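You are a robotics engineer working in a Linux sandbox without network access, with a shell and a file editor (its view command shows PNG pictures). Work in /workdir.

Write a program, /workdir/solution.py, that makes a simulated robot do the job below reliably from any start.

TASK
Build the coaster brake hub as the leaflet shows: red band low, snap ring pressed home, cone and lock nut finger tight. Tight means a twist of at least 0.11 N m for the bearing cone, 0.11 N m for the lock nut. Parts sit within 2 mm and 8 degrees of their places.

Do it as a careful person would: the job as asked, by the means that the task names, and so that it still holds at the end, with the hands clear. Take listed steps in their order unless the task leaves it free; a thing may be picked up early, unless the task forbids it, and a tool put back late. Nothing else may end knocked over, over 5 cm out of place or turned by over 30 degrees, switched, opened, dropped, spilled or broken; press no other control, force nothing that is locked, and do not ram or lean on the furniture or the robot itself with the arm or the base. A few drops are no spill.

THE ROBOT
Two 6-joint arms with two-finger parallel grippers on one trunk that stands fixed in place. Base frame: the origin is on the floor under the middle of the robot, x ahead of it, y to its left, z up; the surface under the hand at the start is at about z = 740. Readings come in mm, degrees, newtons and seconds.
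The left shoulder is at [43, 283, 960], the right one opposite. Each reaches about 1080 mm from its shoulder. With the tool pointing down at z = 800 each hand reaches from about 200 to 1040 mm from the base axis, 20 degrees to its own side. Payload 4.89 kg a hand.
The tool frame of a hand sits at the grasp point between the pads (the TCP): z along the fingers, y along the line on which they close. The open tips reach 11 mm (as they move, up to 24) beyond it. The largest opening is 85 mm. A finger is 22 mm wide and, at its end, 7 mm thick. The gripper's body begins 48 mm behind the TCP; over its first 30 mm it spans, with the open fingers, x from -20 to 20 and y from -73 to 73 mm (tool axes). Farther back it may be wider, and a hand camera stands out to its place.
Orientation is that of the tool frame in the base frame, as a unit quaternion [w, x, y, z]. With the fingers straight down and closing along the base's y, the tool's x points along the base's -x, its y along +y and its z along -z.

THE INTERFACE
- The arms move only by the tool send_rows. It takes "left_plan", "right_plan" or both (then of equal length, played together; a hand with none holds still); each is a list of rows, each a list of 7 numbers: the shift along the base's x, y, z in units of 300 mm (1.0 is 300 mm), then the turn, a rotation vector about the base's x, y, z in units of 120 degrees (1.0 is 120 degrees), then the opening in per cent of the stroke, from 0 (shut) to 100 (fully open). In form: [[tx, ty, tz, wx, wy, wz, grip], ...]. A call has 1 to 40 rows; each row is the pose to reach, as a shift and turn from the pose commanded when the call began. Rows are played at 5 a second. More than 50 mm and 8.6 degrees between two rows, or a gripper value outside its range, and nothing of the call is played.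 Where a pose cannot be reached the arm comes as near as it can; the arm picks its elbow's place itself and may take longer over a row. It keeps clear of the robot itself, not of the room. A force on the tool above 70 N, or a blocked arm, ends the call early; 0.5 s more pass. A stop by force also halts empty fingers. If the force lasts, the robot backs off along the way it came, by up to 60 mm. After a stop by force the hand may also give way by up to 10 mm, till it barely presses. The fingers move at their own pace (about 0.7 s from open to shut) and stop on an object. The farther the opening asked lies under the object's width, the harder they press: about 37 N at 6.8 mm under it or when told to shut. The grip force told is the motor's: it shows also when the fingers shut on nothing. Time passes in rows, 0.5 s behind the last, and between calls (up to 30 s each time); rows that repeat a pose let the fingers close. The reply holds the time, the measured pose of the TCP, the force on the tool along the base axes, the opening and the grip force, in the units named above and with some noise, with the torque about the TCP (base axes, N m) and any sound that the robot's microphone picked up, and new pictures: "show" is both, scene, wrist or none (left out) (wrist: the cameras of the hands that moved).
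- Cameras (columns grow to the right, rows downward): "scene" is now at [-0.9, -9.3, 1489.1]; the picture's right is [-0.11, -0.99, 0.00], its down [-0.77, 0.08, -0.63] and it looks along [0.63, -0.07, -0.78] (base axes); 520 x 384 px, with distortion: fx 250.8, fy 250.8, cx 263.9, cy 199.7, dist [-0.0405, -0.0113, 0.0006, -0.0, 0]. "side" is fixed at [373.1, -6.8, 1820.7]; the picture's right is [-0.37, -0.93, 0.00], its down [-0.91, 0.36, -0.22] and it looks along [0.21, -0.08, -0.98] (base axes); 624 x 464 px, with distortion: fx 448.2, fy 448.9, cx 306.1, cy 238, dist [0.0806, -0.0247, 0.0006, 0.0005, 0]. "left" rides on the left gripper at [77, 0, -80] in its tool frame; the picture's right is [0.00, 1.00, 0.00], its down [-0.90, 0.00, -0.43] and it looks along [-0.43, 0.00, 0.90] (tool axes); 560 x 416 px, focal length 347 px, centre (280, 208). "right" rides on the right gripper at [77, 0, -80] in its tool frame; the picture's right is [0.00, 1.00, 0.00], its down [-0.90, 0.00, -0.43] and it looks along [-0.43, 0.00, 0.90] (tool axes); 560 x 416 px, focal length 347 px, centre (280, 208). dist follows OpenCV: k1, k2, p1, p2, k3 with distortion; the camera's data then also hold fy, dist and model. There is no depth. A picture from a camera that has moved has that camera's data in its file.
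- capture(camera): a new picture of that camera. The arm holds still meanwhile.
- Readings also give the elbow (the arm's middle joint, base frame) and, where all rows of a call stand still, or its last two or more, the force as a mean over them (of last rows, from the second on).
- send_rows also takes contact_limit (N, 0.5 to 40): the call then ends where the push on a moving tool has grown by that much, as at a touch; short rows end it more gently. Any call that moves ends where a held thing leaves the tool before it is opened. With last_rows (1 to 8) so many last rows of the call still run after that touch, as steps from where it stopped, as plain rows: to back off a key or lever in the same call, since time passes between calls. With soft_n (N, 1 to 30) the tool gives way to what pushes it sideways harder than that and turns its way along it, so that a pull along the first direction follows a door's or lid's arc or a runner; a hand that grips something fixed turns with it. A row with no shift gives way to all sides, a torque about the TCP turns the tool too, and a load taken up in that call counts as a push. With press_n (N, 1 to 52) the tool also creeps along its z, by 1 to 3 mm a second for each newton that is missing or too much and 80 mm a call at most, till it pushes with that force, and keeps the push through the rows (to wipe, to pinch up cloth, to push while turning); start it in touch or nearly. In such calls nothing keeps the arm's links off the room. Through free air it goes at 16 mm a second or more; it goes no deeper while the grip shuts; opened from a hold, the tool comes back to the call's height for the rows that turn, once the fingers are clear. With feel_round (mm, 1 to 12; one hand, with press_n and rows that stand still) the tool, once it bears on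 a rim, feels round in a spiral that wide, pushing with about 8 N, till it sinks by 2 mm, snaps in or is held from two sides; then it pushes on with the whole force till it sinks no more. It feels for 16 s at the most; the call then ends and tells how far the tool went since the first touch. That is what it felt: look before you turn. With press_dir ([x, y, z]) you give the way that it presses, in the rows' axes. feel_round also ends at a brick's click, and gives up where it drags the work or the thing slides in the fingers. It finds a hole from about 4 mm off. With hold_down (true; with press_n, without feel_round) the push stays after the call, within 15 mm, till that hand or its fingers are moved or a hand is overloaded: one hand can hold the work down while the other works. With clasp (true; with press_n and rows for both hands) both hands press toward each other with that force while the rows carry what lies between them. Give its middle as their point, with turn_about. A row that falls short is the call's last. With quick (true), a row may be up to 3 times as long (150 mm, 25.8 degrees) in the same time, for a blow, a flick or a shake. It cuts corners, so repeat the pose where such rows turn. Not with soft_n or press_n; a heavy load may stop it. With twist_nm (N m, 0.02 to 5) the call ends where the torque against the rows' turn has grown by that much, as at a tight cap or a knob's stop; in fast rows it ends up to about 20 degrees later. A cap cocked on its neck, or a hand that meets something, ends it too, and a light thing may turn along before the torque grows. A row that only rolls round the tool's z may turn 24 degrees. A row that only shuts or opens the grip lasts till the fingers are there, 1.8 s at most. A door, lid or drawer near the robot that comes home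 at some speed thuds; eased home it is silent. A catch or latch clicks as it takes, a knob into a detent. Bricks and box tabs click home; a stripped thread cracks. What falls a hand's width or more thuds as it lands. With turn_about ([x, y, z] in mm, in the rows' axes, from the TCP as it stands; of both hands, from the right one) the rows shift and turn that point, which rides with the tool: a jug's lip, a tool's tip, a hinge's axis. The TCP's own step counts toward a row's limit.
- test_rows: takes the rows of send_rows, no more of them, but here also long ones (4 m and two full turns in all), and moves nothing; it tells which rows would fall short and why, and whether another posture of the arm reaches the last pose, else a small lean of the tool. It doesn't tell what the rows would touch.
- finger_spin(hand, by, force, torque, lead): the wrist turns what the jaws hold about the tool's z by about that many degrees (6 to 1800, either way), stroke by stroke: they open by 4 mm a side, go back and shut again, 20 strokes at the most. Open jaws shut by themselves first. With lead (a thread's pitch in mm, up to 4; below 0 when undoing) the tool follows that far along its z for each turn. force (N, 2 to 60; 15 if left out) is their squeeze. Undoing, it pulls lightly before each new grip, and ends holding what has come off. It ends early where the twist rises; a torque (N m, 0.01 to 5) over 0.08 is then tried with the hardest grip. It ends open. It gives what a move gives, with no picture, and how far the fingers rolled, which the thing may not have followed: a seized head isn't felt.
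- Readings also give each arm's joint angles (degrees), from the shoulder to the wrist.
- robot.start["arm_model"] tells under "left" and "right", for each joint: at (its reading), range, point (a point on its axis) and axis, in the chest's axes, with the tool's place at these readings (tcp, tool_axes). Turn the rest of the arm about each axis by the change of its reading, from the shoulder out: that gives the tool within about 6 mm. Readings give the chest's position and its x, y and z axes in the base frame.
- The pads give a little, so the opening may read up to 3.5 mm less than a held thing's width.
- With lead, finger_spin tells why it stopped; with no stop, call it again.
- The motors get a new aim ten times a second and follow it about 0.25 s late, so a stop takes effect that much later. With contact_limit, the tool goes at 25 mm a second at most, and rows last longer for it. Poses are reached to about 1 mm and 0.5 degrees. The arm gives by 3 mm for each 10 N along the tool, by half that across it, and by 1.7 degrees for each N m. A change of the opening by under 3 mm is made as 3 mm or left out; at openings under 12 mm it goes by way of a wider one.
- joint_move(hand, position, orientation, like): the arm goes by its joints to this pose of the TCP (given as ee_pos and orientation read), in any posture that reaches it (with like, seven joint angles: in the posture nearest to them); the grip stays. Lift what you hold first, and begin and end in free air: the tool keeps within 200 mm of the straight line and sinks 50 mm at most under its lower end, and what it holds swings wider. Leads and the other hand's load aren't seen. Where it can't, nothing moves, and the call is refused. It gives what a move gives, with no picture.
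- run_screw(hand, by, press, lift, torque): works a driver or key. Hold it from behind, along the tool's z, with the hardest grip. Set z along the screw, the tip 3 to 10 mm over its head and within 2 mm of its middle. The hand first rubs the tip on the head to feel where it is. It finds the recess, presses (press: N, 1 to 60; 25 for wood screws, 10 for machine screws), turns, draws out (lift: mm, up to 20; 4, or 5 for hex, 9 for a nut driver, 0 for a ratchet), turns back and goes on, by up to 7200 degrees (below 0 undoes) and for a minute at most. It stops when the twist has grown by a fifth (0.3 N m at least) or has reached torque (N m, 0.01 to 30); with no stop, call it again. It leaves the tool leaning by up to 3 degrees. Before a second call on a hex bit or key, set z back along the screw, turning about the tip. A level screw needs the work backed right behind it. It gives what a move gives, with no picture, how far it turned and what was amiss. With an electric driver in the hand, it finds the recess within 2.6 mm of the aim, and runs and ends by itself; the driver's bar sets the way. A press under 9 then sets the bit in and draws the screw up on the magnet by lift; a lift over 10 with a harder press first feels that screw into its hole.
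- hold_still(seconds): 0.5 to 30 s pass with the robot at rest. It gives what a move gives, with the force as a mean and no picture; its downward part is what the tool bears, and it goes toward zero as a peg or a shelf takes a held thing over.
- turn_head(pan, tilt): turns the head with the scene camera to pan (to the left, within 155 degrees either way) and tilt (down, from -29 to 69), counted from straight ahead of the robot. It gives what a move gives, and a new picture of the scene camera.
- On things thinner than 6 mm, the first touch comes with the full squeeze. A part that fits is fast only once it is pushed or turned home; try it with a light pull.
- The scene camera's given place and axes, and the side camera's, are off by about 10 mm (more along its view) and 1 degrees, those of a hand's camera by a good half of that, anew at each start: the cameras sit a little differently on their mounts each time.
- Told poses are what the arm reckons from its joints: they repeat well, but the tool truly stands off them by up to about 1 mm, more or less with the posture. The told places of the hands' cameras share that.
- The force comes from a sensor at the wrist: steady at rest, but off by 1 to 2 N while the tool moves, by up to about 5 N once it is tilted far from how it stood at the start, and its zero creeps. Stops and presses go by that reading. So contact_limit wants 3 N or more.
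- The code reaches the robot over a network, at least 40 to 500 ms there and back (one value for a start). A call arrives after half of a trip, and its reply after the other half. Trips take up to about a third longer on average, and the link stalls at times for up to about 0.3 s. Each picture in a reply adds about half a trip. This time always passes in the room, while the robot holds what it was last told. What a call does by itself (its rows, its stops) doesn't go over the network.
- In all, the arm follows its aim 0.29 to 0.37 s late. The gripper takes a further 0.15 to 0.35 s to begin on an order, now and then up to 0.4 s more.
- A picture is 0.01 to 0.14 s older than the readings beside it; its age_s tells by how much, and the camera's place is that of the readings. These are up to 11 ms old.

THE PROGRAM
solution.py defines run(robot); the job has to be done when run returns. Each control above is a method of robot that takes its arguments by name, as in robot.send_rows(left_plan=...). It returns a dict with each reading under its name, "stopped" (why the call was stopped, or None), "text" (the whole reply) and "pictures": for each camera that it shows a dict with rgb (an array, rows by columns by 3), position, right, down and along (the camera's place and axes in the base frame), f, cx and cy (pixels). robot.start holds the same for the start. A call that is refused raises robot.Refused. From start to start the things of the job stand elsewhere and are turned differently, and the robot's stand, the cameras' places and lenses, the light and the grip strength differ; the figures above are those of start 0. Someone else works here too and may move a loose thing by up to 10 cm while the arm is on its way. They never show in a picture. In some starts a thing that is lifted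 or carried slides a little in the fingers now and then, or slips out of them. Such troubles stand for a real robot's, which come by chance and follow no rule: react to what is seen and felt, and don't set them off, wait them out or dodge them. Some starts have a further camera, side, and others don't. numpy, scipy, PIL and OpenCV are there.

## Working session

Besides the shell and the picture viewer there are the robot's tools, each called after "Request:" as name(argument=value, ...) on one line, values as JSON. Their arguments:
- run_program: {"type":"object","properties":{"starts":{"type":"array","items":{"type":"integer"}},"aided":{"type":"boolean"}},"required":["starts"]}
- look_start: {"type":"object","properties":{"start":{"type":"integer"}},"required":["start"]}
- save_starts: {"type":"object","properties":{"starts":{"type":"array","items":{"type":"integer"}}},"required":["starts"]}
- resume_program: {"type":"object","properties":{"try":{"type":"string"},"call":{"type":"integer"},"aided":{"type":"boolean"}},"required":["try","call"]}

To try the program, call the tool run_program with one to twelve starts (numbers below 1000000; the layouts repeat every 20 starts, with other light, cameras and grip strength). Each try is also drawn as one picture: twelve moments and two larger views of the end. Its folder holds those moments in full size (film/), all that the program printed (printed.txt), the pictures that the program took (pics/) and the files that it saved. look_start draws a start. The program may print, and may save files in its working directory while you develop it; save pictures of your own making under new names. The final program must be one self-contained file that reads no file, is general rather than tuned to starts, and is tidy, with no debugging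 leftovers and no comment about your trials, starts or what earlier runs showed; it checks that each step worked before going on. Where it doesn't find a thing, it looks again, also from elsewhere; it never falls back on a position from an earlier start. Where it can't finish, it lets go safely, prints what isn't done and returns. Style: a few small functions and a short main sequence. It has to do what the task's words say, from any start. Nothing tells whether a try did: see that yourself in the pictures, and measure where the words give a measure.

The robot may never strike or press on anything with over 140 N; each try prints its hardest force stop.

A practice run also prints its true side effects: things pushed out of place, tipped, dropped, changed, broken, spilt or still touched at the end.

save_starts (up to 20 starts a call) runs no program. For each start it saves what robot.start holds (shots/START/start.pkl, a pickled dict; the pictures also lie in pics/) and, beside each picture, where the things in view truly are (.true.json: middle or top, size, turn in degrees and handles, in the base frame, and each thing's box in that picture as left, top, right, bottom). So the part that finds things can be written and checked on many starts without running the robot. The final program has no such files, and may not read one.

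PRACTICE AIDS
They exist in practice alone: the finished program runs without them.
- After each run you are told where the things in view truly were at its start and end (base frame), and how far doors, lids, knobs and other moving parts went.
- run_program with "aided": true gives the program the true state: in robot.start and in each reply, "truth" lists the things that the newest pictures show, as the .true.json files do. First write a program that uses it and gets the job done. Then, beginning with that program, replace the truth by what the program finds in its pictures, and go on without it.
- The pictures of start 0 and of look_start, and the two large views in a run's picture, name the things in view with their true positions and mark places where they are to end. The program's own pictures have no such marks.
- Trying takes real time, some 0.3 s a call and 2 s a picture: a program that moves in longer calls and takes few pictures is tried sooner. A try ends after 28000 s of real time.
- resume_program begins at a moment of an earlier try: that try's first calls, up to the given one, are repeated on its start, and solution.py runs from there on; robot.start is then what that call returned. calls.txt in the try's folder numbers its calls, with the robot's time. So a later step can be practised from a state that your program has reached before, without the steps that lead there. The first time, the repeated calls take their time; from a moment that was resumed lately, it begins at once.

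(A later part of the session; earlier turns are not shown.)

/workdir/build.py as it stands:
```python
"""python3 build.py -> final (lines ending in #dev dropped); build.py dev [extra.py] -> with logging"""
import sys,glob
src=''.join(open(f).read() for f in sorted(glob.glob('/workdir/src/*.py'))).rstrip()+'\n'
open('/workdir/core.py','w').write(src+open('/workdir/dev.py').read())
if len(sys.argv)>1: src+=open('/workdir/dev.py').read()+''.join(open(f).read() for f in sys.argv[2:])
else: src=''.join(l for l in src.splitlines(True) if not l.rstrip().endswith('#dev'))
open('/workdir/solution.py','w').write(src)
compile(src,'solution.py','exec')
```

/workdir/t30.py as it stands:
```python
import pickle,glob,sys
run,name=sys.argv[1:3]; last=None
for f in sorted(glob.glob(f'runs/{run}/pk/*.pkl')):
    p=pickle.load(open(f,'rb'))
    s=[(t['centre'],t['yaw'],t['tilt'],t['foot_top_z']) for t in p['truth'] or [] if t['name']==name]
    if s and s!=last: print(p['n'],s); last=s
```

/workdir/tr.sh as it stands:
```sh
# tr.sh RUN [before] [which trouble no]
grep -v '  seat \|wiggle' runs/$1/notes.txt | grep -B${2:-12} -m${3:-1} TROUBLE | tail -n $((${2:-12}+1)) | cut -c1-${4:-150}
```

View /workdir/runs/054_start52/film.png

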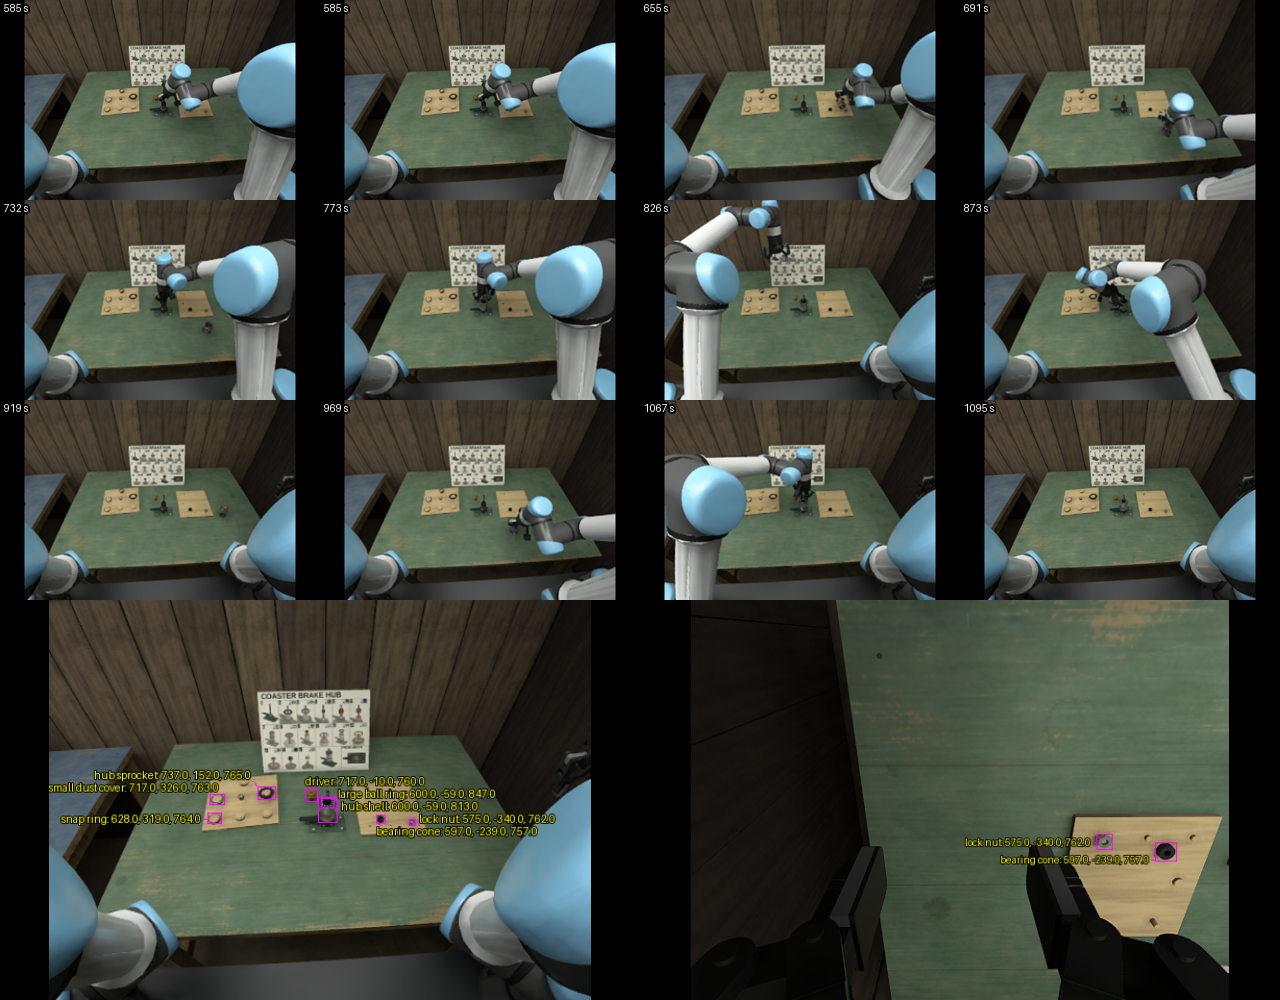

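```bash
cd /workdir && python3 build.py dev && python3 -c "import solution"
```

```text
(no output)
```

Request:
run_program(starts=[69,73,75,79,60,63,67,68], aided=true)

```text
start 69: the program ran to its end; ended at 1695 s after 678 calls; force stops 0; side effects: none; picture: runs/055_start69/film.png
truly, at the start (base frame, mm): large dust cover middle [630.0, 177.0, 764.0], turned -92.0 degrees; large ball ring middle [633.0, 267.0, 765.0], turned -92.0 degrees; clutch spring middle [582.0, 36.0, 747.0], turned -152.0 degrees; brake shoe middle [831.0, 89.0, 753.0], turned 161.0 degrees; brake shoe middle [566.0, -107.0, 753.0], turned -122.0 degrees; clutch cone middle [847.0, -20.0, 752.0], turned 2.0 degrees; hub shell middle [696.0, -375.0, 769.0], turned 178.0 degrees; large ball ring middle [802.0, 257.0, 765.0], turned -92.0 degrees; driver middle [887.0, -175.0, 772.0], turned 80.0 degrees; small dust cover middle [725.0, 350.0, 763.0], turned -92.0 degrees; hub sprocket middle [725.0, 175.0, 765.0], turned -92.0 degrees; small ball ring middle [723.0, 265.0, 764.0], turned -92.0 degrees; snap ring middle [635.0, 352.0, 764.0], turned -92.0 degrees; bearing cone middle [558.0, -198.0, 745.0], turned 55.0 degrees; lock nut middle [667.0, -235.0, 762.0], turned -99.0 degrees; ring board middle [715.0, 262.0, 753.0], turned -92.0 degrees
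truly, at the end (base frame, mm): large dust cover middle [650.0, 40.0, 776.0], turned -122.0 degrees; large ball ring middle [649.0, 40.0, 781.0], turned -104.0 degrees; clutch spring middle [649.0, 40.0, 803.0], turned 103.0 degrees; brake shoe middle [641.0, 40.0, 798.0], turned 91.0 degrees; brake shoe middle [659.0, 40.0, 798.0], turned -89.0 degrees; clutch cone middle [650.0, 40.0, 819.0], turned -99.0 degrees; hub shell middle [650.0, 40.0, 813.0], turned 113.0 degrees; large ball ring middle [650.0, 40.0, 847.0], turned -105.0 degrees; driver middle [651.0, 40.0, 844.0], turned 108.0 degrees; small dust cover middle [651.0, 40.0, 855.0], turned -102.0 degrees; hub sprocket middle [651.0, 39.0, 858.0], turned -130.0 degrees; small ball ring middle [651.0, 39.0, 863.0], turned -117.0 degrees; snap ring middle [651.0, 40.0, 861.0], turned -104.0 degrees; bearing cone middle [650.0, 40.0, 872.0], turned 71.0 degrees; lock nut middle [650.0, 40.0, 882.0], turned -60.0 degrees
Trouble: the brake shoe is no longer where it was.
The hub is built.

start 73: the program ran to its end; ended at 2395 s after 761 calls; force stops 0; side effects: none; picture: runs/055_start73/film.png
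truly, at the start (base frame, mm): large dust cover middle [570.0, 109.0, 764.0], turned -80.0 degrees; large ball ring middle [555.0, 197.0, 765.0], turned -80.0 degrees; clutch spring middle [432.0, 95.0, 747.0], turned 43.0 degrees; brake shoe middle [536.0, -104.0, 759.0], turned -10.0 degrees; brake shoe middle [478.0, -362.0, 747.0], turned -78.0 degrees; clutch cone middle [748.0, -127.0, 752.0], turned -164.0 degrees; hub shell middle [635.0, -347.0, 787.0], turned -38.0 degrees; large ball ring middle [723.0, 221.0, 765.0], turned -80.0 degrees; driver middle [440.0, -233.0, 760.0], turned -60.0 degrees; small dust cover middle [629.0, 296.0, 763.0], turned -80.0 degrees; hub sprocket middle [663.0, 125.0, 765.0], turned -80.0 degrees; small ball ring middle [643.0, 212.0, 764.0], turned -80.0 degrees; snap ring middle [540.0, 281.0, 764.0], turned -80.0 degrees; bearing cone middle [779.0, -328.0, 745.0], turned 172.0 degrees; lock nut middle [540.0, -387.0, 762.0], turned -88.0 degrees; ring board middle [636.0, 209.0, 753.0], turned -80.0 degrees
truly, at the end (base frame, mm): large dust cover middle [550.0, -60.0, 776.0], turned -106.0 degrees; large ball ring middle [550.0, -59.0, 781.0], turned -120.0 degrees; clutch spring middle [550.0, -60.0, 803.0], turned 44.0 degrees; brake shoe middle [541.0, -60.0, 798.0], turned 89.0 degrees; brake shoe middle [559.0, -60.0, 798.0], turned -91.0 degrees; clutch cone middle [550.0, -60.0, 819.0], turned -119.0 degrees; hub shell middle [550.0, -60.0, 813.0], turned -7.0 degrees; large ball ring middle [550.0, -60.0, 847.0], turned -105.0 degrees; driver middle [551.0, -60.0, 844.0], turned -34.0 degrees; small dust cover middle [550.0, -60.0, 855.0], turned -120.0 degrees; hub sprocket middle [551.0, -60.0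, 858.0], turned -154.0 degrees; small ball ring middle [551.0, -60.0, 863.0], turned -89.0 degrees; snap ring middle [551.0, -60.0, 861.0], turned -117.0 degrees; bearing cone middle [550.0, -60.0, 872.0], turned -61.0 degrees; lock nut middle [550.0, -60.0, 882.0], turned -60.0 degrees
Trouble: the bearing cone does not take the thread this way up.
The hub is built.

start 75: the program ran to its end; ended at 1843 s after 677 calls; force stops 0; side effects: none; picture: runs/055_start75/film.png
truly, at the start (base frame, mm): large dust cover middle [586.0, 120.0, 764.0], turned -80.0 degrees; large ball ring middle [569.0, 208.0, 765.0], turned -80.0 degrees; clutch spring middle [656.0, -382.0, 747.0], turned 35.0 degrees; brake shoe middle [939.0, 57.0, 753.0], turned 55.0 degrees; brake shoe middle [659.0, -173.0, 765.0], turned -137.0 degrees; clutch cone middle [605.0, -249.0, 752.0], turned 122.0 degrees; hub shell middle [731.0, -372.0, 775.0], turned -160.0 degrees; large ball ring middle [738.0, 234.0, 765.0], turned -80.0 degrees; driver middle [906.0, -88.0, 760.0], turned -15.0 degrees; small dust cover middle [643.0, 308.0, 763.0], turned -80.0 degrees; hub sprocket middle [679.0, 137.0, 765.0], turned -80.0 degrees; small ball ring middle [658.0, 225.0, 764.0], turned -80.0 degrees; snap ring middle [554.0, 292.0, 764.0], turned -80.0 degrees; bearing cone middle [879.0, 46.0, 745.0], turned -129.0 degrees; lock nut middle [675.0, -290.0, 762.0], turned -90.0 degrees; ring board middle [651.0, 221.0, 753.0], turned -80.0 degrees
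truly, at the end (base frame, mm): large dust cover middle [700.0, -11.0, 776.0], turned 16.0 degrees; large ball ring middle [700.0, -10.0, 781.0], turned -105.0 degrees; clutch spring middle [699.0, -10.0, 803.0], turned 111.0 degrees; brake shoe middle [690.0, -10.0, 798.0], turned 90.0 degrees; hub shell middle [701.0, -10.0, 813.0], turned -138.0 degrees; large ball ring middle [700.0, -10.0, 847.0], turned -103.0 degrees; driver middle [700.0, -10.0, 844.0], turned 120.0 degrees; small dust cover middle [701.0, -9.0, 855.0], turned -118.0 degrees; hub sprocket middle [700.0, -9.0, 858.0], turned -120.0 degrees; small ball ring middle [700.0, -9.0, 863.0], turned -90.0 degrees; snap ring middle [700.0, -10.0, 861.0], turned -118.0 degrees; bearing cone middle [700.0, -10.0, 872.0], turned -143.0 degrees; lock nut middle [700.0, -10.0, 882.0], turned -75.0 degrees
Trouble: the brake shoe is no longer where it was.
The hub is built.

start 79: the program ran to its end; ended at 1768 s after 641 calls; force stops 0; side effects: none; picture: runs/055_start79/film.png
truly, at the start (base frame, mm): large dust cover middle [511.0, 100.0, 764.0], turned -87.0 degrees; large ball ring middle [507.0, 190.0, 765.0], turned -87.0 degrees; clutch spring middle [801.0, -9.0, 747.0], turned 136.0 degrees; brake shoe middle [540.0, -415.0, 765.0], turned -88.0 degrees; brake shoe middle [549.0, -163.0, 747.0], turned 179.0 degrees; clutch cone middle [698.0, -56.0, 752.0], turned 148.0 degrees; hub shell middle [339.0, -322.0, 769.0], turned -78.0 degrees; large ball ring middle [677.0, 193.0, 765.0], turned -87.0 degrees; driver middle [829.0, -85.0, 760.0], turned -21.0 degrees; small dust cover middle [593.0, 279.0, 763.0], turned -87.0 degrees; hub sprocket middle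 [606.0, 104.0, 765.0], turned -87.0 degrees; small ball ring middle [597.0, 194.0, 764.0], turned -87.0 degrees; snap ring middle [503.0, 274.0, 764.0], turned -87.0 degrees; bearing cone middle [727.0, -183.0, 745.0], turned 100.0 degrees; lock nut middle [500.0, -445.0, 762.0], turned -75.0 degrees; ring board middle [590.0, 191.0, 753.0], turned -87.0 degrees
truly, at the end (base frame, mm): large dust cover middle [600.0, -110.0, 776.0], turned -165.0 degrees; large ball ring middle [601.0, -110.0, 781.0], turned -90.0 degrees; clutch spring middle [600.0, -110.0, 803.0], turned -150.0 degrees; brake shoe middle [610.0, -110.0, 798.0], turned -90.0 degrees; brake shoe middle [591.0, -110.0, 798.0], turned 91.0 degrees; clutch cone middle [600.0, -110.0, 819.0], turned 163.0 degrees; hub shell middle [600.0, -110.0, 813.0], turned 5.0 degrees; large ball ring middle [601.0, -111.0, 847.0], turned -108.0 degrees; driver middle [601.0, -111.0, 844.0], turned -24.0 degrees; small dust cover middle [600.0, -111.0, 855.0], turned -119.0 degrees; hub sprocket middle [600.0, -111.0, 858.0], turned -143.0 degrees; small ball ring middle [600.0, -110.0, 863.0], turned -120.0 degrees; snap ring middle [601.0, -111.0, 861.0], turned -116.0 degrees; bearing cone middle [600.0, -110.0, 872.0], turned 100.0 degrees; lock nut middle [600.0, -110.0, 882.0], turned -15.0 degrees; hub parts board middle [568.0, -359.0, 754.0], turned -75.0 degrees
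The hub is built.

start 60: the program ran to its end; ended at 1710 s after 659 calls; force stops 0; side effects: none; picture: runs/055_start60/film.png
truly, at the start (base frame, mm): large dust cover middle [503.0, 60.0, 764.0], turned -88.0 degrees; large ball ring middle [499.0, 150.0, 765.0], turned -88.0 degrees; clutch spring middle [462.0, -23.0, 747.0], turned 69.0 degrees; brake shoe middle [674.0, -195.0, 753.0], turned 10.0 degrees; brake shoe middle [780.0, -304.0, 753.0], turned 52.0 degrees; clutch cone middle [755.0, -73.0, 752.0], turned -117.0 degrees; hub shell middle [734.0, -491.0, 775.0], turned -154.0 degrees; large ball ring middle [669.0, 151.0, 765.0], turned -88.0 degrees; driver middle [596.0, -217.0, 760.0], turned -105.0 degrees; small dust cover middle [586.0, 238.0, 763.0], turned -88.0 degrees; hub sprocket middle [598.0, 63.0, 765.0], turned -88.0 degrees; small ball ring middle [589.0, 153.0, 764.0], turned -88.0 degrees; snap ring middle [496.0, 235.0, 764.0], turned -88.0 degrees; bearing cone middle [745.0, -369.0, 745.0], turned -168.0 degrees; lock nut middle [495.0, -512.0, 762.0], turned -83.0 degrees; ring board middle [582.0, 150.0, 753.0], turned -88.0 degrees
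truly, at the end (base frame, mm): large dust cover middle [550.0, -160.0, 776.0], turned -165.0 degrees; large ball ring middle [550.0, -160.0, 781.0], turned -76.0 degrees; clutch spring middle [550.0, -160.0, 803.0], turned 55.0 degrees; brake shoe middle [559.0, -160.0, 798.0], turned -92.0 degrees; brake shoe middle [541.0, -160.0, 798.0], turned 90.0 degrees; clutch cone middle [550.0, -160.0, 819.0], turned -59.0 degrees; hub shell middle [550.0, -160.0, 813.0], turned -125.0 degrees; large ball ring middle [550.0, -160.0, 847.0], turned -44.0 degrees; driver middle [550.0, -160.0, 844.0], turned -68.0 degrees; small dust cover middle [551.0, -161.0, 855.0], turned -137.0 degrees; hub sprocket middle [550.0, -160.0, 858.0], turned -67.0 degrees; small ball ring middle [550.0, -161.0, 863.0], turned -106.0 degrees; snap ring middle [550.0, -160.0, 861.0], turned -134.0 degrees; bearing cone middle [550.0, -160.0, 872.0], turned -151.0 degrees; lock nut middle [550.0, -160.0, 882.0], turned -15.0 degrees; hub parts board middle [573.0, -437.0, 754.0], turned -83.0 degrees
Trouble: the large ball ring is not between the fingers.
The hub is built.

start 63: the program ran to its end; ended at 1494 s after 607 calls; force stops 0; side effects: none; picture: runs/055_start63/film.png
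truly, at the start (base frame, mm): large dust cover middle [605.0, 62.0, 764.0], turned -60.0 degrees; large ball ring middle [561.0, 141.0, 765.0], turned -60.0 degrees; clutch spring middle [711.0, -42.0, 747.0], turned 33.0 degrees; brake shoe middle [678.0, -336.0, 765.0], turned 91.0 degrees; brake shoe middle [511.0, -462.0, 753.0], turned 164.0 degrees; clutch cone middle [453.0, -372.0, 752.0], turned 4.0 degrees; hub shell middle [646.0, -77.0, 775.0], turned -49.0 degrees; large ball ring middle [711.0, 220.0, 765.0], turned -60.0 degrees; driver middle [548.0, -214.0, 772.0], turned -28.0 degrees; small dust cover middle [597.0, 259.0, 763.0], turned -60.0 degrees; hub sprocket middle [688.0, 109.0, 765.0], turned -60.0 degrees; small ball ring middle [639.0, 185.0, 764.0], turned -60.0 degrees; snap ring middle [519.0, 214.0, 764.0], turned -60.0 degrees; bearing cone middle [452.0, -284.0, 745.0], turned -15.0 degrees; lock nut middle [563.0, -382.0, 762.0], turned -85.0 degrees; hub parts board middle [644.0, -309.0, 754.0], turned -85.0 degrees
truly, at the end (base frame, mm): large dust cover middle [550.0, -110.0, 776.0], turned -107.0 degrees; large ball ring middle [551.0, -110.0, 781.0], turned -119.0 degrees; clutch spring middle [551.0, -110.0, 803.0], turned 63.0 degrees; brake shoe middle [541.0, -110.0, 798.0], turned 88.0 degrees; brake shoe middle [560.0, -110.0, 798.0], turned -90.0 degrees; clutch cone middle [550.0, -110.0, 819.0], turned 35.0 degrees; hub shell middle [551.0, -110.0, 813.0], turned -46.0 degrees; large ball ring middle [550.0, -110.0, 847.0], turned -89.0 degrees; driver middle [550.0, -111.0, 844.0], turned -24.0 degrees; small dust cover middle [550.0, -111.0, 855.0], turned -119.0 degrees; hub sprocket middle [551.0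, -111.0, 858.0], turned -24.0 degrees; small ball ring middle [550.0, -111.0, 863.0], turned -89.0 degrees; snap ring middle [550.0, -111.0, 861.0], turned -31.0 degrees; bearing cone middle [550.0, -110.0, 872.0], turned 1.0 degrees; lock nut middle [550.0, -110.0, 882.0], turned -75.0 degrees
The hub is built.

start 67: the program ran to its end; ended at 1669 s after 612 calls; force stops 0; side effects: none; picture: runs/055_start67/film.png
truly, at the start (base frame, mm): large dust cover middle [467.0, -37.0, 764.0], turned -82.0 degrees; large ball ring middle [455.0, 52.0, 765.0], turned -82.0 degrees; clutch spring middle [766.0, -259.0, 747.0], turned 23.0 degrees; brake shoe middle [644.0, -392.0, 765.0], turned -112.0 degrees; brake shoe middle [594.0, -438.0, 765.0], turned -73.0 degrees; clutch cone middle [763.0, -62.0, 752.0], turned 12.0 degrees; hub shell middle [438.0, -377.0, 775.0], turned 16.0 degrees; large ball ring middle [624.0, 70.0, 765.0], turned -82.0 degrees; driver middle [601.0, -517.0, 760.0], turned -98.0 degrees; small dust cover middle [533.0, 148.0, 763.0], turned -82.0 degrees; hub sprocket middle [561.0, -24.0, 765.0], turned -82.0 degrees; small ball ring middle [544.0, 64.0, 764.0], turned -82.0 degrees; snap ring middle [444.0, 137.0, 764.0], turned -82.0 degrees; bearing cone middle [584.0, -158.0, 751.0], turned 35.0 degrees; lock nut middle [555.0, -419.0, 762.0], turned -87.0 degrees; ring board middle [537.0, 61.0, 753.0], turned -82.0 degrees
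truly, at the end (base frame, mm): large dust cover middle [550.0, -161.0, 776.0], turned -150.0 degrees; large ball ring middle [551.0, -160.0, 781.0], turned -119.0 degrees; clutch spring middle [551.0, -160.0, 803.0], turned 22.0 degrees; brake shoe middle [560.0, -159.0, 798.0], turned -90.0 degrees; brake shoe middle [541.0, -161.0, 798.0], turned 91.0 degrees; clutch cone middle [550.0, -160.0, 819.0], turned 71.0 degrees; hub shell middle [551.0, -160.0, 813.0], turned 48.0 degrees; large ball ring middle [551.0, -160.0, 847.0], turned -104.0 degrees; driver middle [551.0, -160.0, 844.0], turned -52.0 degrees; small dust cover middle [551.0, -160.0, 855.0], turned -132.0 degrees; hub sprocket middle [551.0, -160.0, 858.0], turned -51.0 degrees; small ball ring middle [551.0, -160.0, 863.0], turned -105.0 degrees; snap ring middle [551.0, -160.0, 861.0], turned -77.0 degrees; bearing cone middle [550.0, -160.0, 872.0], turned 52.0 degrees; lock nut middle [550.0, -160.0, 882.0], turned -75.0 degrees
The hub is built.

start 68: the program ran to its end; ended at 1681 s after 655 calls; force stops 0; side effects: none; picture: runs/055_start68/film.png
truly, at the start (base frame, mm): large dust cover middle [497.0, 81.0, 764.0], turned -73.0 degrees; large ball ring middle [472.0, 168.0, 765.0], turned -73.0 degrees; clutch spring middle [667.0, -224.0, 759.0], turned -168.0 degrees; brake shoe middle [713.0, -252.0, 747.0], turned -64.0 degrees; brake shoe middle [553.0, -311.0, 765.0], turned 58.0 degrees; clutch cone middle [778.0, -49.0, 752.0], turned 168.0 degrees; hub shell middle [691.0, -61.0, 775.0], turned -10.0 degrees; large ball ring middle [636.0, 212.0, 765.0], turned -73.0 degrees; driver middle [539.0, -33.0, 760.0], turned -36.0 degrees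; small dust cover middle [534.0, 275.0, 763.0], turned -73.0 degrees; hub sprocket middle [588.0, 109.0, 765.0], turned -73.0 degrees; small ball ring middle [558.0, 193.0, 764.0], turned -73.0 degrees; snap ring middle [447.0, 249.0, 764.0], turned -73.0 degrees; bearing cone middle [810.0, -117.0, 745.0], turned 96.0 degrees; lock nut middle [551.0, -428.0, 762.0], turned -64.0 degrees; hub parts board middle [601.0, -331.0, 754.0], turned -64.0 degrees
truly, at the end (base frame, mm): large dust cover middle [600.0, -110.0, 776.0], turned -148.0 degrees; large ball ring middle [601.0, -110.0, 781.0], turned -74.0 degrees; clutch spring middle [601.0, -111.0, 803.0], turned -76.0 degrees; brake shoe middle [609.0, -110.0, 798.0], turned -90.0 degrees; brake shoe middle [591.0, -110.0, 798.0], turned 91.0 degrees; clutch cone middle [600.0, -110.0, 819.0], turned 141.0 degrees; hub shell middle [601.0, -110.0, 813.0], turned -22.0 degrees; large ball ring middle [601.0, -110.0, 847.0], turned -90.0 degrees; driver middle [601.0, -110.0, 844.0], turned -54.0 degrees; small dust cover middle [600.0, -110.0, 855.0], turned -119.0 degrees; hub sprocket middle [601.0, -110.0, 858.0], turned -53.0 degrees; small ball ring middle [601.0, -110.0, 863.0], turned -120.0 degrees; snap ring middle [601.0, -110.0, 861.0], turned -121.0 degrees; bearing cone middle [600.0, -110.0, 872.0], turned 98.0 degrees; lock nut middle [600.0, -110.0, 882.0], turned -14.0 degrees
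Trouble: the clutch cone is no longer where it was.
The hub is built.
```

```bash
cd /workdir; python3 t30.py 055_start75 'clutch cone' | tail -8; python3 t30.py 055_start75 'brake shoe' | tail -8; bash tr.sh 055_start60 14 1 200
```

```text
3 [([605.0, -249.0, 752.0], 122.0, 0, [740.0, 764.0])]
284 [([700.0, -11.0, 919.0], 93.0, 0, [907.0, 931.0])]
304 [([699.0, -9.0, 819.0], 93.0, 0, [807.0, 831.0])]
334 [([699.0, -9.0, 819.0], 92.0, 0, [807.0, 831.0])]
422 [([699.0, -10.0, 819.0], 92.0, 0, [807.0, 831.0])]
157 [([917.0, 126.0, 753.0], 54.0, 0, [740.0, 766.0]), ([659.0, -173.0, 765.0], -137.0, 0, [752.0, 778.0])]
218 [([917.0, 126.0, 753.0], 54.0, 0, [740.0, 766.0]), ([716.0, -10.0, 920.0], -90.0, 0, [907.0, 933.0])]
230 [([917.0, 126.0, 753.0], 54.0, 0, [740.0, 766.0]), ([709.0, -10.0, 798.0], -90.0, 0, [785.0, 811.0])]
249 [([684.0, -10.0, 920.0], 90.0, 0, [907.0, 933.0]), ([709.0, -10.0, 798.0], -90.0, 0, [785.0, 811.0])]
261 [([691.0, -10.0, 798.0], 90.0, 0, [785.0, 811.0]), ([709.0, -10.0, 798.0], -90.0, 0, [785.0, 811.0])]
304 [([690.0, -10.0, 798.0], 91.0, 0, [785.0, 811.0]), ([709.0, -10.0, 798.0], -90.0, 0, [785.0, 811.0])]
366 [([690.0, -10.0, 798.0], 91.0, 0, [785.0, 811.0])]
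398 [([690.0, -10.0, 798.0], 90.0, 0, [785.0, 811.0])]
[283]    settle 0.45 [ -0.09  -0.16 121.13]
[284]    sink  -0.4 [-0.1 -0.7 -2.3]
[284]    settle 0.35 [ 0.01 -0.26 32.63]
[285]    sink  0.8 [-0.1 -0.3 -0.4]
[293]   seated 0.60 [0.6  0.17 0.12] [-0.17 -0.05 -1.79] [ 0.14  0.3  -0.37] [([550.0, -160.0, 813.0], -125.0, 0, [778.0, 848.0])]
[293]     through 0.07 [0.78 0.7 ]
[293]   band 0.81 0.00
[293] STEP 7 large ball ring t=650
[298]   inspect 1.47 [668.34 150.99 765.  ] [ 0.41 -0.07  0.  ] tilt 0.0 yaw -88 ['1.27/0', '0.89/1', '0.86/16', '0.84/27']
[298]   plan right pitch 0 width 40 held [ 0.    0.   25.55] yaws 32 15 tilts 0 0 [ 549.   -159.74  846.5 ]
[302]   hover [-0.48  0.01  0.  ]
[304]    sink  0.1 [-0.1 -0.2 -0.2]
[305]    sink  0.4 [ 0.4 -0.4 -0.1]
[306]   grip 32.5 [0.61 0.35 0.15] [-0.74  0.35  2.99]
[306] TROUBLE the large ball ring is not between the fingers
```

```bash
cd /workdir && for s in 69 75 68; do echo == $s; bash tr.sh 055_start$s 5 1 200; done; echo; grep -h "pinch\|top " runs/055_start75/notes.txt | head -12
```

```text
== 69
[178]   seated 0.51 [0.51 0.27 0.16] [-0.75  0.28 -0.51] [ 0.25 -0.88 -0.31] [([659.0, 40.0, 798.0], -90.0, 0, [785.0, 811.0])]
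[178]     through 0.21 [2.   0.37]
[178] STEP 4 brake shoe t=393
[183]   inspect 1.57 [831.12  88.67 753.  ] [ 0.38 -0.21  0.  ] tilt 0.0 yaw -108 ['1.53/0', '1.53/0', '1.53/0', '1.06/1']
[183]   plan left pitch 14 width 32 held [-5.03  0.   35.64] yaws 72 0 tilts 14 14 [650.01  39.75 785.  ]
[186] TROUBLE the brake shoe is no longer where it was
== 75
[149]   seated 0.59 [0.59 0.56 0.33] [-1.21 -0.4   0.28] [ 0.07 -0.27 -0.03] [([699.0, -10.0, 803.0], 111.0, 0, [796.0, 810.0])]
[149]     through 0.46 [2.  0.4]
[149] STEP 3 brake shoe t=370
[154]   inspect 1.53 [938.13  56.45 753.  ] [-0.99 -0.62  0.  ] tilt 0.0 yaw 145 ['1.49/0', '1.49/0', '1.14/0', '1.09/0']
[154]   plan left pitch 14 width 32 held [-5.03  0.   35.64] yaws -35 0 tilts 14 14 [699.35 -10.21 785.  ]
[157] TROUBLE the brake shoe is no longer where it was
== 68
[216]     through 0.18 [1.81 0.42]
[216] STEP 5 clutch cone t=489
[220]   shoes [0.97 0.95]
[224]   inspect 1.47 [778.44 -49.38 752.  ] [-0.23  0.46  0.  ] tilt 0.0 yaw -1 ['1.42/0', '1.16/4', '1.11/3', '1.10/179']
[224]   plan right pitch -28 width 31 held [-6.81  0.   32.88] yaws -46 15 tilts 28 28 [ 600.55 -110.3   807.  ]
[227] TROUBLE the clutch cone is no longer where it was

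[312]   pinch right 1.4330296475718953 0
[321]   pinched 33.1 [ 1.06 -0.77 -0.03] 0.4
[329]    top -0.7
[391]    top 0.4
[525]    top 1.3
[564]    top -0.1
[613]    top -0.1
[668]    top -0.6
```

```bash
cd /workdir && python3 t30.py 055_start60 'large ball ring' | tail -12; grep -n -A45 "TROUBLE" runs/055_start60/notes.txt | cut -c1-200 | head -70; sed -n '/^302\|^303\|^304\|^305\|^306\|^307\|^308\|^309\|^310/p' runs/055_start60/calls.txt | cut -c1-200; cat src/b_kit.py
```

```text
3 [([499.0, 150.0, 765.0], -88.0, 0, [762.0, 768.0]), ([669.0, 151.0, 765.0], -88.0, 0, [762.0, 768.0])]
106 [([551.0, -160.0, 910.0], -76.0, 0, [907.0, 914.0]), ([669.0, 151.0, 765.0], -88.0, 0, [762.0, 768.0])]
116 [([550.0, -160.0, 781.0], -76.0, 0, [778.0, 784.0]), ([669.0, 151.0, 765.0], -88.0, 0, [762.0, 768.0])]
313 [([550.0, -160.0, 781.0], -76.0, 0, [778.0, 784.0]), ([673.0, 145.0, 766.0], -88.0, 17, [755.0, 777.0])]
369 [([550.0, -160.0, 781.0], -76.0, 0, [778.0, 784.0]), ([550.0, -160.0, 910.0], -43.0, 0, [907.0, 914.0])]
386 [([550.0, -160.0, 781.0], -76.0, 0, [778.0, 784.0]), ([551.0, -160.0, 847.0], -43.0, 0, [844.0, 850.0])]
489 [([550.0, -160.0, 781.0], -76.0, 0, [778.0, 784.0]), ([550.0, -160.0, 847.0], -43.0, 0, [844.0, 850.0])]
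564 [([550.0, -160.0, 781.0], -76.0, 0, [778.0, 784.0]), ([550.0, -160.0, 847.0], -44.0, 0, [844.0, 850.0])]
139:[306] TROUBLE the large ball ring is not between the fingers
140-[353]   seat hub sprocket [ 0. -0.]
141-[353]   seat large dust cover [ 6.53 -0.  ]
142-[353]   seat small dust cover [0. 0.]
143-[353]   seat large ball ring [6.98 0.  ]
144-[353]   seat large ball ring [0.   0.11]
145-[353]   seat small ball ring [ 0. -0.]
146-[353]   seat snap ring [0. 0.]
147-[353]   seat lock nut [0.   0.01]
148-[353] STEP 7 large ball ring t=771
149-[358]   inspect 1.22 [671.94 144.83 765.79] [ 4.08 -6.17  0.79] tilt 17.9 yaw -59 ['1.22/18', '1.22/18', '1.21/16', '1.20/16']
150-[358]   plan right pitch 0 width 40 held [ 0.    0.   25.55] yaws -59 -15 tilts 18 0 [ 549.   -159.74  846.5 ]
151-[362]   hover [-0.1   0.47  0.  ]
152-[364]    sink  0.1 [-0.7  0.9 -1.2]
153-[365]    sink  0.1 [-1.2  0.8 -0.9]
154-[366]   grip 39.5 [ 0.49 -0.1  -0.15] [-1.04  0.72 -0.51]
155-[369]   in hand 0.59 (slid 0.58) [-0.05 -0.01  0.01] [ 0.01 -0.    0.  ] width 39.5  [(array([1.38, 0.01, 0.2 ]), 0)]
156-[371]    sink  0.1 [-0.1 -1.3 -0.3]
157-[373]    settle 0.5 [-0.25  0.42  4.88]
158-[374]    sink  0.4 [ 0.4 -0.9 -0.4]
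159-[379]    sink  -0.3 [ 0.1 -0.4 -0.1]
160-[380]    settle 0.35 [-0.13 -0.    9.66]
161-[381]    sink : the force on the tool change 2.0 [ 0.  -0.8  0.3]
162-[381]    top -0.5
163-[384] STEP 8 driver t=850
164-[388]   inspect 1.51 [ 594.08 -216.94  760.  ] [-0.46  0.25  0.  ] tilt 0.0 yaw -9 ['1.47/0', '1.41/0', '1.23/3', '1.20/5']
165-[388]   plan right pitch 0 width 34 held [ 0.    0.   53.78] yaws -24 15 tilts 0 0 [ 549.   -159.74  823.5 ]
166-[391]   hover [-0.18  0.33  0.  ]
167-[393]    sink  -0.1 [ 0.1 -0.1 -0.5]
168-[394]    sink  -0.3 [-0.1  0.4 -0.2]
169-[395]   grip 33.9 [-0.03 -0.33 -0.48] [ 0.12  0.35 -0.11]
170-[395]   way out [4. 0. 0.]
171-[399]   in hand 0.51 (slid 0.55) [-0.73  0.02 -0.01] [-0.11  0.04 -0.06] width 33.9  [(array([1.56, 0.03, 1.06]), 0)]
172-[400]    settle 0.35 [-0.19  0.08 75.71]
173-[401]    sink  0.6 [ 0.8 -1.3  1. ]
174-[409]   seated 0.53 [0.53 0.44 0.21] [-0.61 -0.03 -0.6 ] [0.1  0.39 0.16] [([550.0, -160.0, 844.0], -67.0, 0, [823.0, 864.0])]
175-[409]     through 0.22 [1.87 0.67]
176-[409] STEP 9 small dust cover t=906
177-[414]   inspect 1.57 [585.64 237.67 763.5 ] [ 1.22 -0.17  0.  ] tilt 0.0 yaw -87 ['1.37/0', '1.20/3', '1.20/3', '1.18/3']
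178-[414]   plan left pitch 0 width 48 held [ 0.   0.  19.3] yaws 3 -45 tilts 0 0 [ 549.   -159.74  853.  ]
179-[417]   hover [-0.91  0.09  0.  ]
180-[419]    sink  0.2 [-0.3  0.   0.3]
181-[420]    sink  0.4 [-0.9  0.2  0. ]
182-[421]   grip 48.7 [ 0.38 -0.31  0.2 ] [-0.93 -0.04  0.21]
183-[424]   in hand 0.51 (slid 0.57) [ 0.09 -0.43  0.01] [-0.05 -0.08  0.  ] width 48.7  [(array([ 1.92, -0.61, -0.83]), 0)]
184-[426]    settle 0.45 [ 0.02  0.15 46.  ]
302 678.9 s capture
303 680.5 s send_rows
304 682.7 s send_rows
305 684.8 s send_rows
306 687.0 s send_rows
307 688.5 s send_rows
308 689.9 s send_rows
309 691.6 s send_rows
310 694.2 s send_rows

# ---------------------------------------------------------------- the kit

def notched(radius, depth, width):
    """A round outline that steps in by depth at three places."""
    half, inner = (np.degrees(np.arcsin(width / 2 / r)) for r in (radius, radius - depth))
    return np.concatenate([np.r_[polar(radius - depth, np.array([a - inner, a + inner])),
                                 polar(radius, np.linspace(a + half, a + 120 - half, 18))] for a in (0, 120, 240)])


def toothed():
    tooth = ((31.0, -1.6), (31.0, 1.6), (26.8, 5.4), (25.5, 10.0), (25.5, 15.7), (26.8, 20.3))
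    return np.array([polar(r, a + k) for k in np.arange(14) * 360 / 14 for r, a in tooth])


# The parts that have a seat on a board: where that is in the board's frame, and the radius of its pedestal.
SEATS = {
    "ring board": [("hub sprocket", (87.5, 12.5, 24), 20), ("large dust cover", (87.5, -82.5, 22), 17.3),
                   ("small dust cover", (-87.5, 7.5, 22), 19.7), ("large ball ring", (-2.5, -82.5, 22), 16),
                   ("large ball ring", (2.5, 87.5, 22), 16), ("small ball ring", (-2.5, 7.5, 22), 9), ("snap ring", (-87.5, -82.5, 22), 18.5)],
    "parts board": [("lock nut", (65, -87.5, 18), 7.5)],
}
PEDESTALS = {board: [(12, at[2], circle(radius, at[:2])) for _, at, radius in seats] for board, seats in SEATS.items()}
NOTCHES, TABS = notched(17.1, 2.4, 6.8), notched(17.6, 2.6, 5)
SHOE_ARC = np.linspace(-75, 75, 26)
ARM_OUTLINE = [(15, -12.7), (88, -7), (94, 0), (88, 7), (15, 12.7)]
SHAPES = {
    "fixture": Shape((0, 6, rectangle(-60, 60, -35, 35)), (6, 30, rectangle(-22, 22, -18, 18)), (30, 34, 22),
                     (30, 34, ARM_OUTLINE, circle(3, (82.5, 0))), (34, 43.5, 13.5), (43.5, 56, 11), (56, 155.3, 4.75),
                     *[(6, 7.5, circle(5, (x, y))) for x in (-47.5, 47.5) for y in (-23, 23)], spacing=3),
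    "ring board": Shape((0, 12, rectangle(-127.5, 127.5, -122.5, 122.5)), *PEDESTALS["ring board"], spacing=8),
    "parts board": Shape((0, 12, rectangle(-110, 110, -122.5, 122.5)), *PEDESTALS["parts board"], (12, 22, circle(7.5, (-75, -2.5))),
                         *[(12, 28, circle(4.2, at)) for at in ((-52, 83), (-75, -87.5), (-5, -87.5))], spacing=8),
    "leaflet": Shape((-210, 210, [(0, 0), (165, 0), (152, 264)]), spacing=10),
    "large dust cover": Shape((0, 4, 26, 14.3)),
    "large ball ring": Shape((0, 6, 15, 14), (2.4, 3.6, 19.8, 14)),
    "clutch spring": Shape((0, 14, 7.5, 5.9), spacing=1.5),
    "brake shoe": Shape((0, 26, np.r_[polar(16.5, SHOE_ARC), polar(11.5, SHOE_ARC[::-1])]), spacing=1.5),
    "clutch cone": Shape((0, 4, 11, 8.85), (4, 24, 15.3, 8.85)),
    "hub shell": Shape((0, 4, 23.4, 20.5), (4, 9, 23.4, 17), (9, 11.5, 29, 17), (11.5, 58.5, 21.5, 17), (58.5, 61, 29, 17),
                       (61, 66, 23.4, 17), (66, 70, 23.4, 20.5), spacing=3, painted=[(circle(21.5), z) for z in (22, 28)]),
    "driver": Shape((0, 16, 8.2, 5.5), (16, 20, 10.8, 5.5), (20, 26.7, 13, 5.5), (26.7, 29.5, 20.5, 5.5),
                    (29.5, 37, NOTCHES, 5.5), (37, 40, NOTCHES, 12.2)),
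    "small dust cover": Shape((0, 3, 24, 17.7)),
    "hub sprocket": Shape((0, 3, toothed(), TABS)),
    "snap ring": Shape((0, 3.5, 21, 17.5)),
    "small ball ring": Shape((0, 5, 7.8, 7), (2, 3, 11.5, 7), spacing=1.5),
    "bearing cone": Shape((0, 11, 12, 5.15), spacing=1.5),
    "lock nut": Shape((0, 8, polar(10.97, np.arange(0, 360, 60.0)), 5.15), spacing=1.5),
}
KEYS = {"driver": Shape(spacing=0.7, painted=[(NOTCHES, 40)]), "hub sprocket": Shape(spacing=0.7, painted=[(TABS, 3)])}

# A line along which the pads may bear on a part: the width there, its lowest and highest z, its x, and the frame that it is given in.
Grip = collections.namedtuple("Grip", "width low high x frame", defaults=(0, np.eye(4)))
ENDWISE = {kind: pose(shape.middle[2] * Z, np.array([Y, Z, X]).T) for kind, shape in SHAPES.items()}
GRIPS = {
    "large dust cover": [Grip(52, 0, 4)],
    "large ball ring": [Grip(40, 2.6, 6)],
    "clutch spring": [Grip(16, 0, 14), Grip(14, 0, 7.5, 0, ENDWISE["clutch spring"])],
    "brake shoe": [Grip(32, 0, 26, 4.3), Grip(26, 11.5, 16.5, 0, ENDWISE["brake shoe"])],
    "clutch cone": [Grip(31, 5, 24), Grip(24, 0, 11, 0, ENDWISE["clutch cone"])],
    "hub shell": [Grip(47, 61, 70), Grip(43, 15, 55), Grip(70, 10, 23.4, 0, ENDWISE["hub shell"])],
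    "driver": [Grip(34, 30, 39), Grip(16.4, 0, 16), Grip(40.5, 0, 8.2, 0, ENDWISE["driver"])],
    "small dust cover": [Grip(48, 0, 3)],
    "hub sprocket": [Grip(61, 0, 3)],
    "snap ring": [Grip(42, 0, 3.5)],
    "small ball ring": [Grip(23, 1, 4)],
    "bearing cone": [Grip(24, 0, 11), Grip(11, 0, 12, 0, ENDWISE["bearing cone"])],
    "lock nut": [Grip(19, 0, 8), Grip(22, 0, 8, 0, turn(30 * Z))],
}
SPINS = {"brake shoe": [0], "hub sprocket": np.arange(14) * 360 / 14, "lock nut": np.arange(0, 360, 60)}
PHASES = {"lock nut": (0, 20, 40), "hub sprocket": (0, 9, 17)}

# The parts whose two ends look different, and the tilts at which a part may lie or lean.
TWO_FACED = ("clutch cone", "hub shell", "driver")
LYING = {"clutch spring": [90], "brake shoe": [90], "clutch cone": [90, 180], "hub shell": [90, 180], "driver": [65, 180],
         "bearing cone": [90], "lock nut": [90]}
LEANING = {kind: [15, 35] if shape.high[2] < 0.5 * shape.high[0] else [15] for kind, shape in SHAPES.items()}
GROUND = ("ring board", "parts board", "fixture")
METALS = {"brake shoe": "copper", "clutch spring": "brass", "driver": "brass", "snap ring": "brass"}
# Per material: middles and spreads of log(red / green), log(blue / green) and log(green), all against the table's paint.
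COLOURS = {
    "table": [((0, 0, 0), (0.035, 0.03, 0.35)), ((-0.04, -0.02, -0.7), (0.05, 0.05, 0.35)), ((0.13, -0.02, 0.1), (0.1, 0.03, 0.25))],
    "wood": [((0.29, -0.1, 0.3), (0.035, 0.035, 0.3)), ((0.33, -0.18, -0.25), (0.04, 0.06, 0.3))],
    "steel": [((0.16, 0.19, -0.2), (0.05, 0.07, 0.8)), ((0.06, 0.1, -1.7), (0.12, 0.14, 0.45)), ((0.65, 0.08, -0.4), (0.25, 0.08, 0.5))],
    "brass": [((0.35, -0.58, -0.1), (0.07, 0.22, 0.6))],
    "copper": [((0.6, -0.37, -0.5), (0.11, 0.17, 0.55))],
}
```

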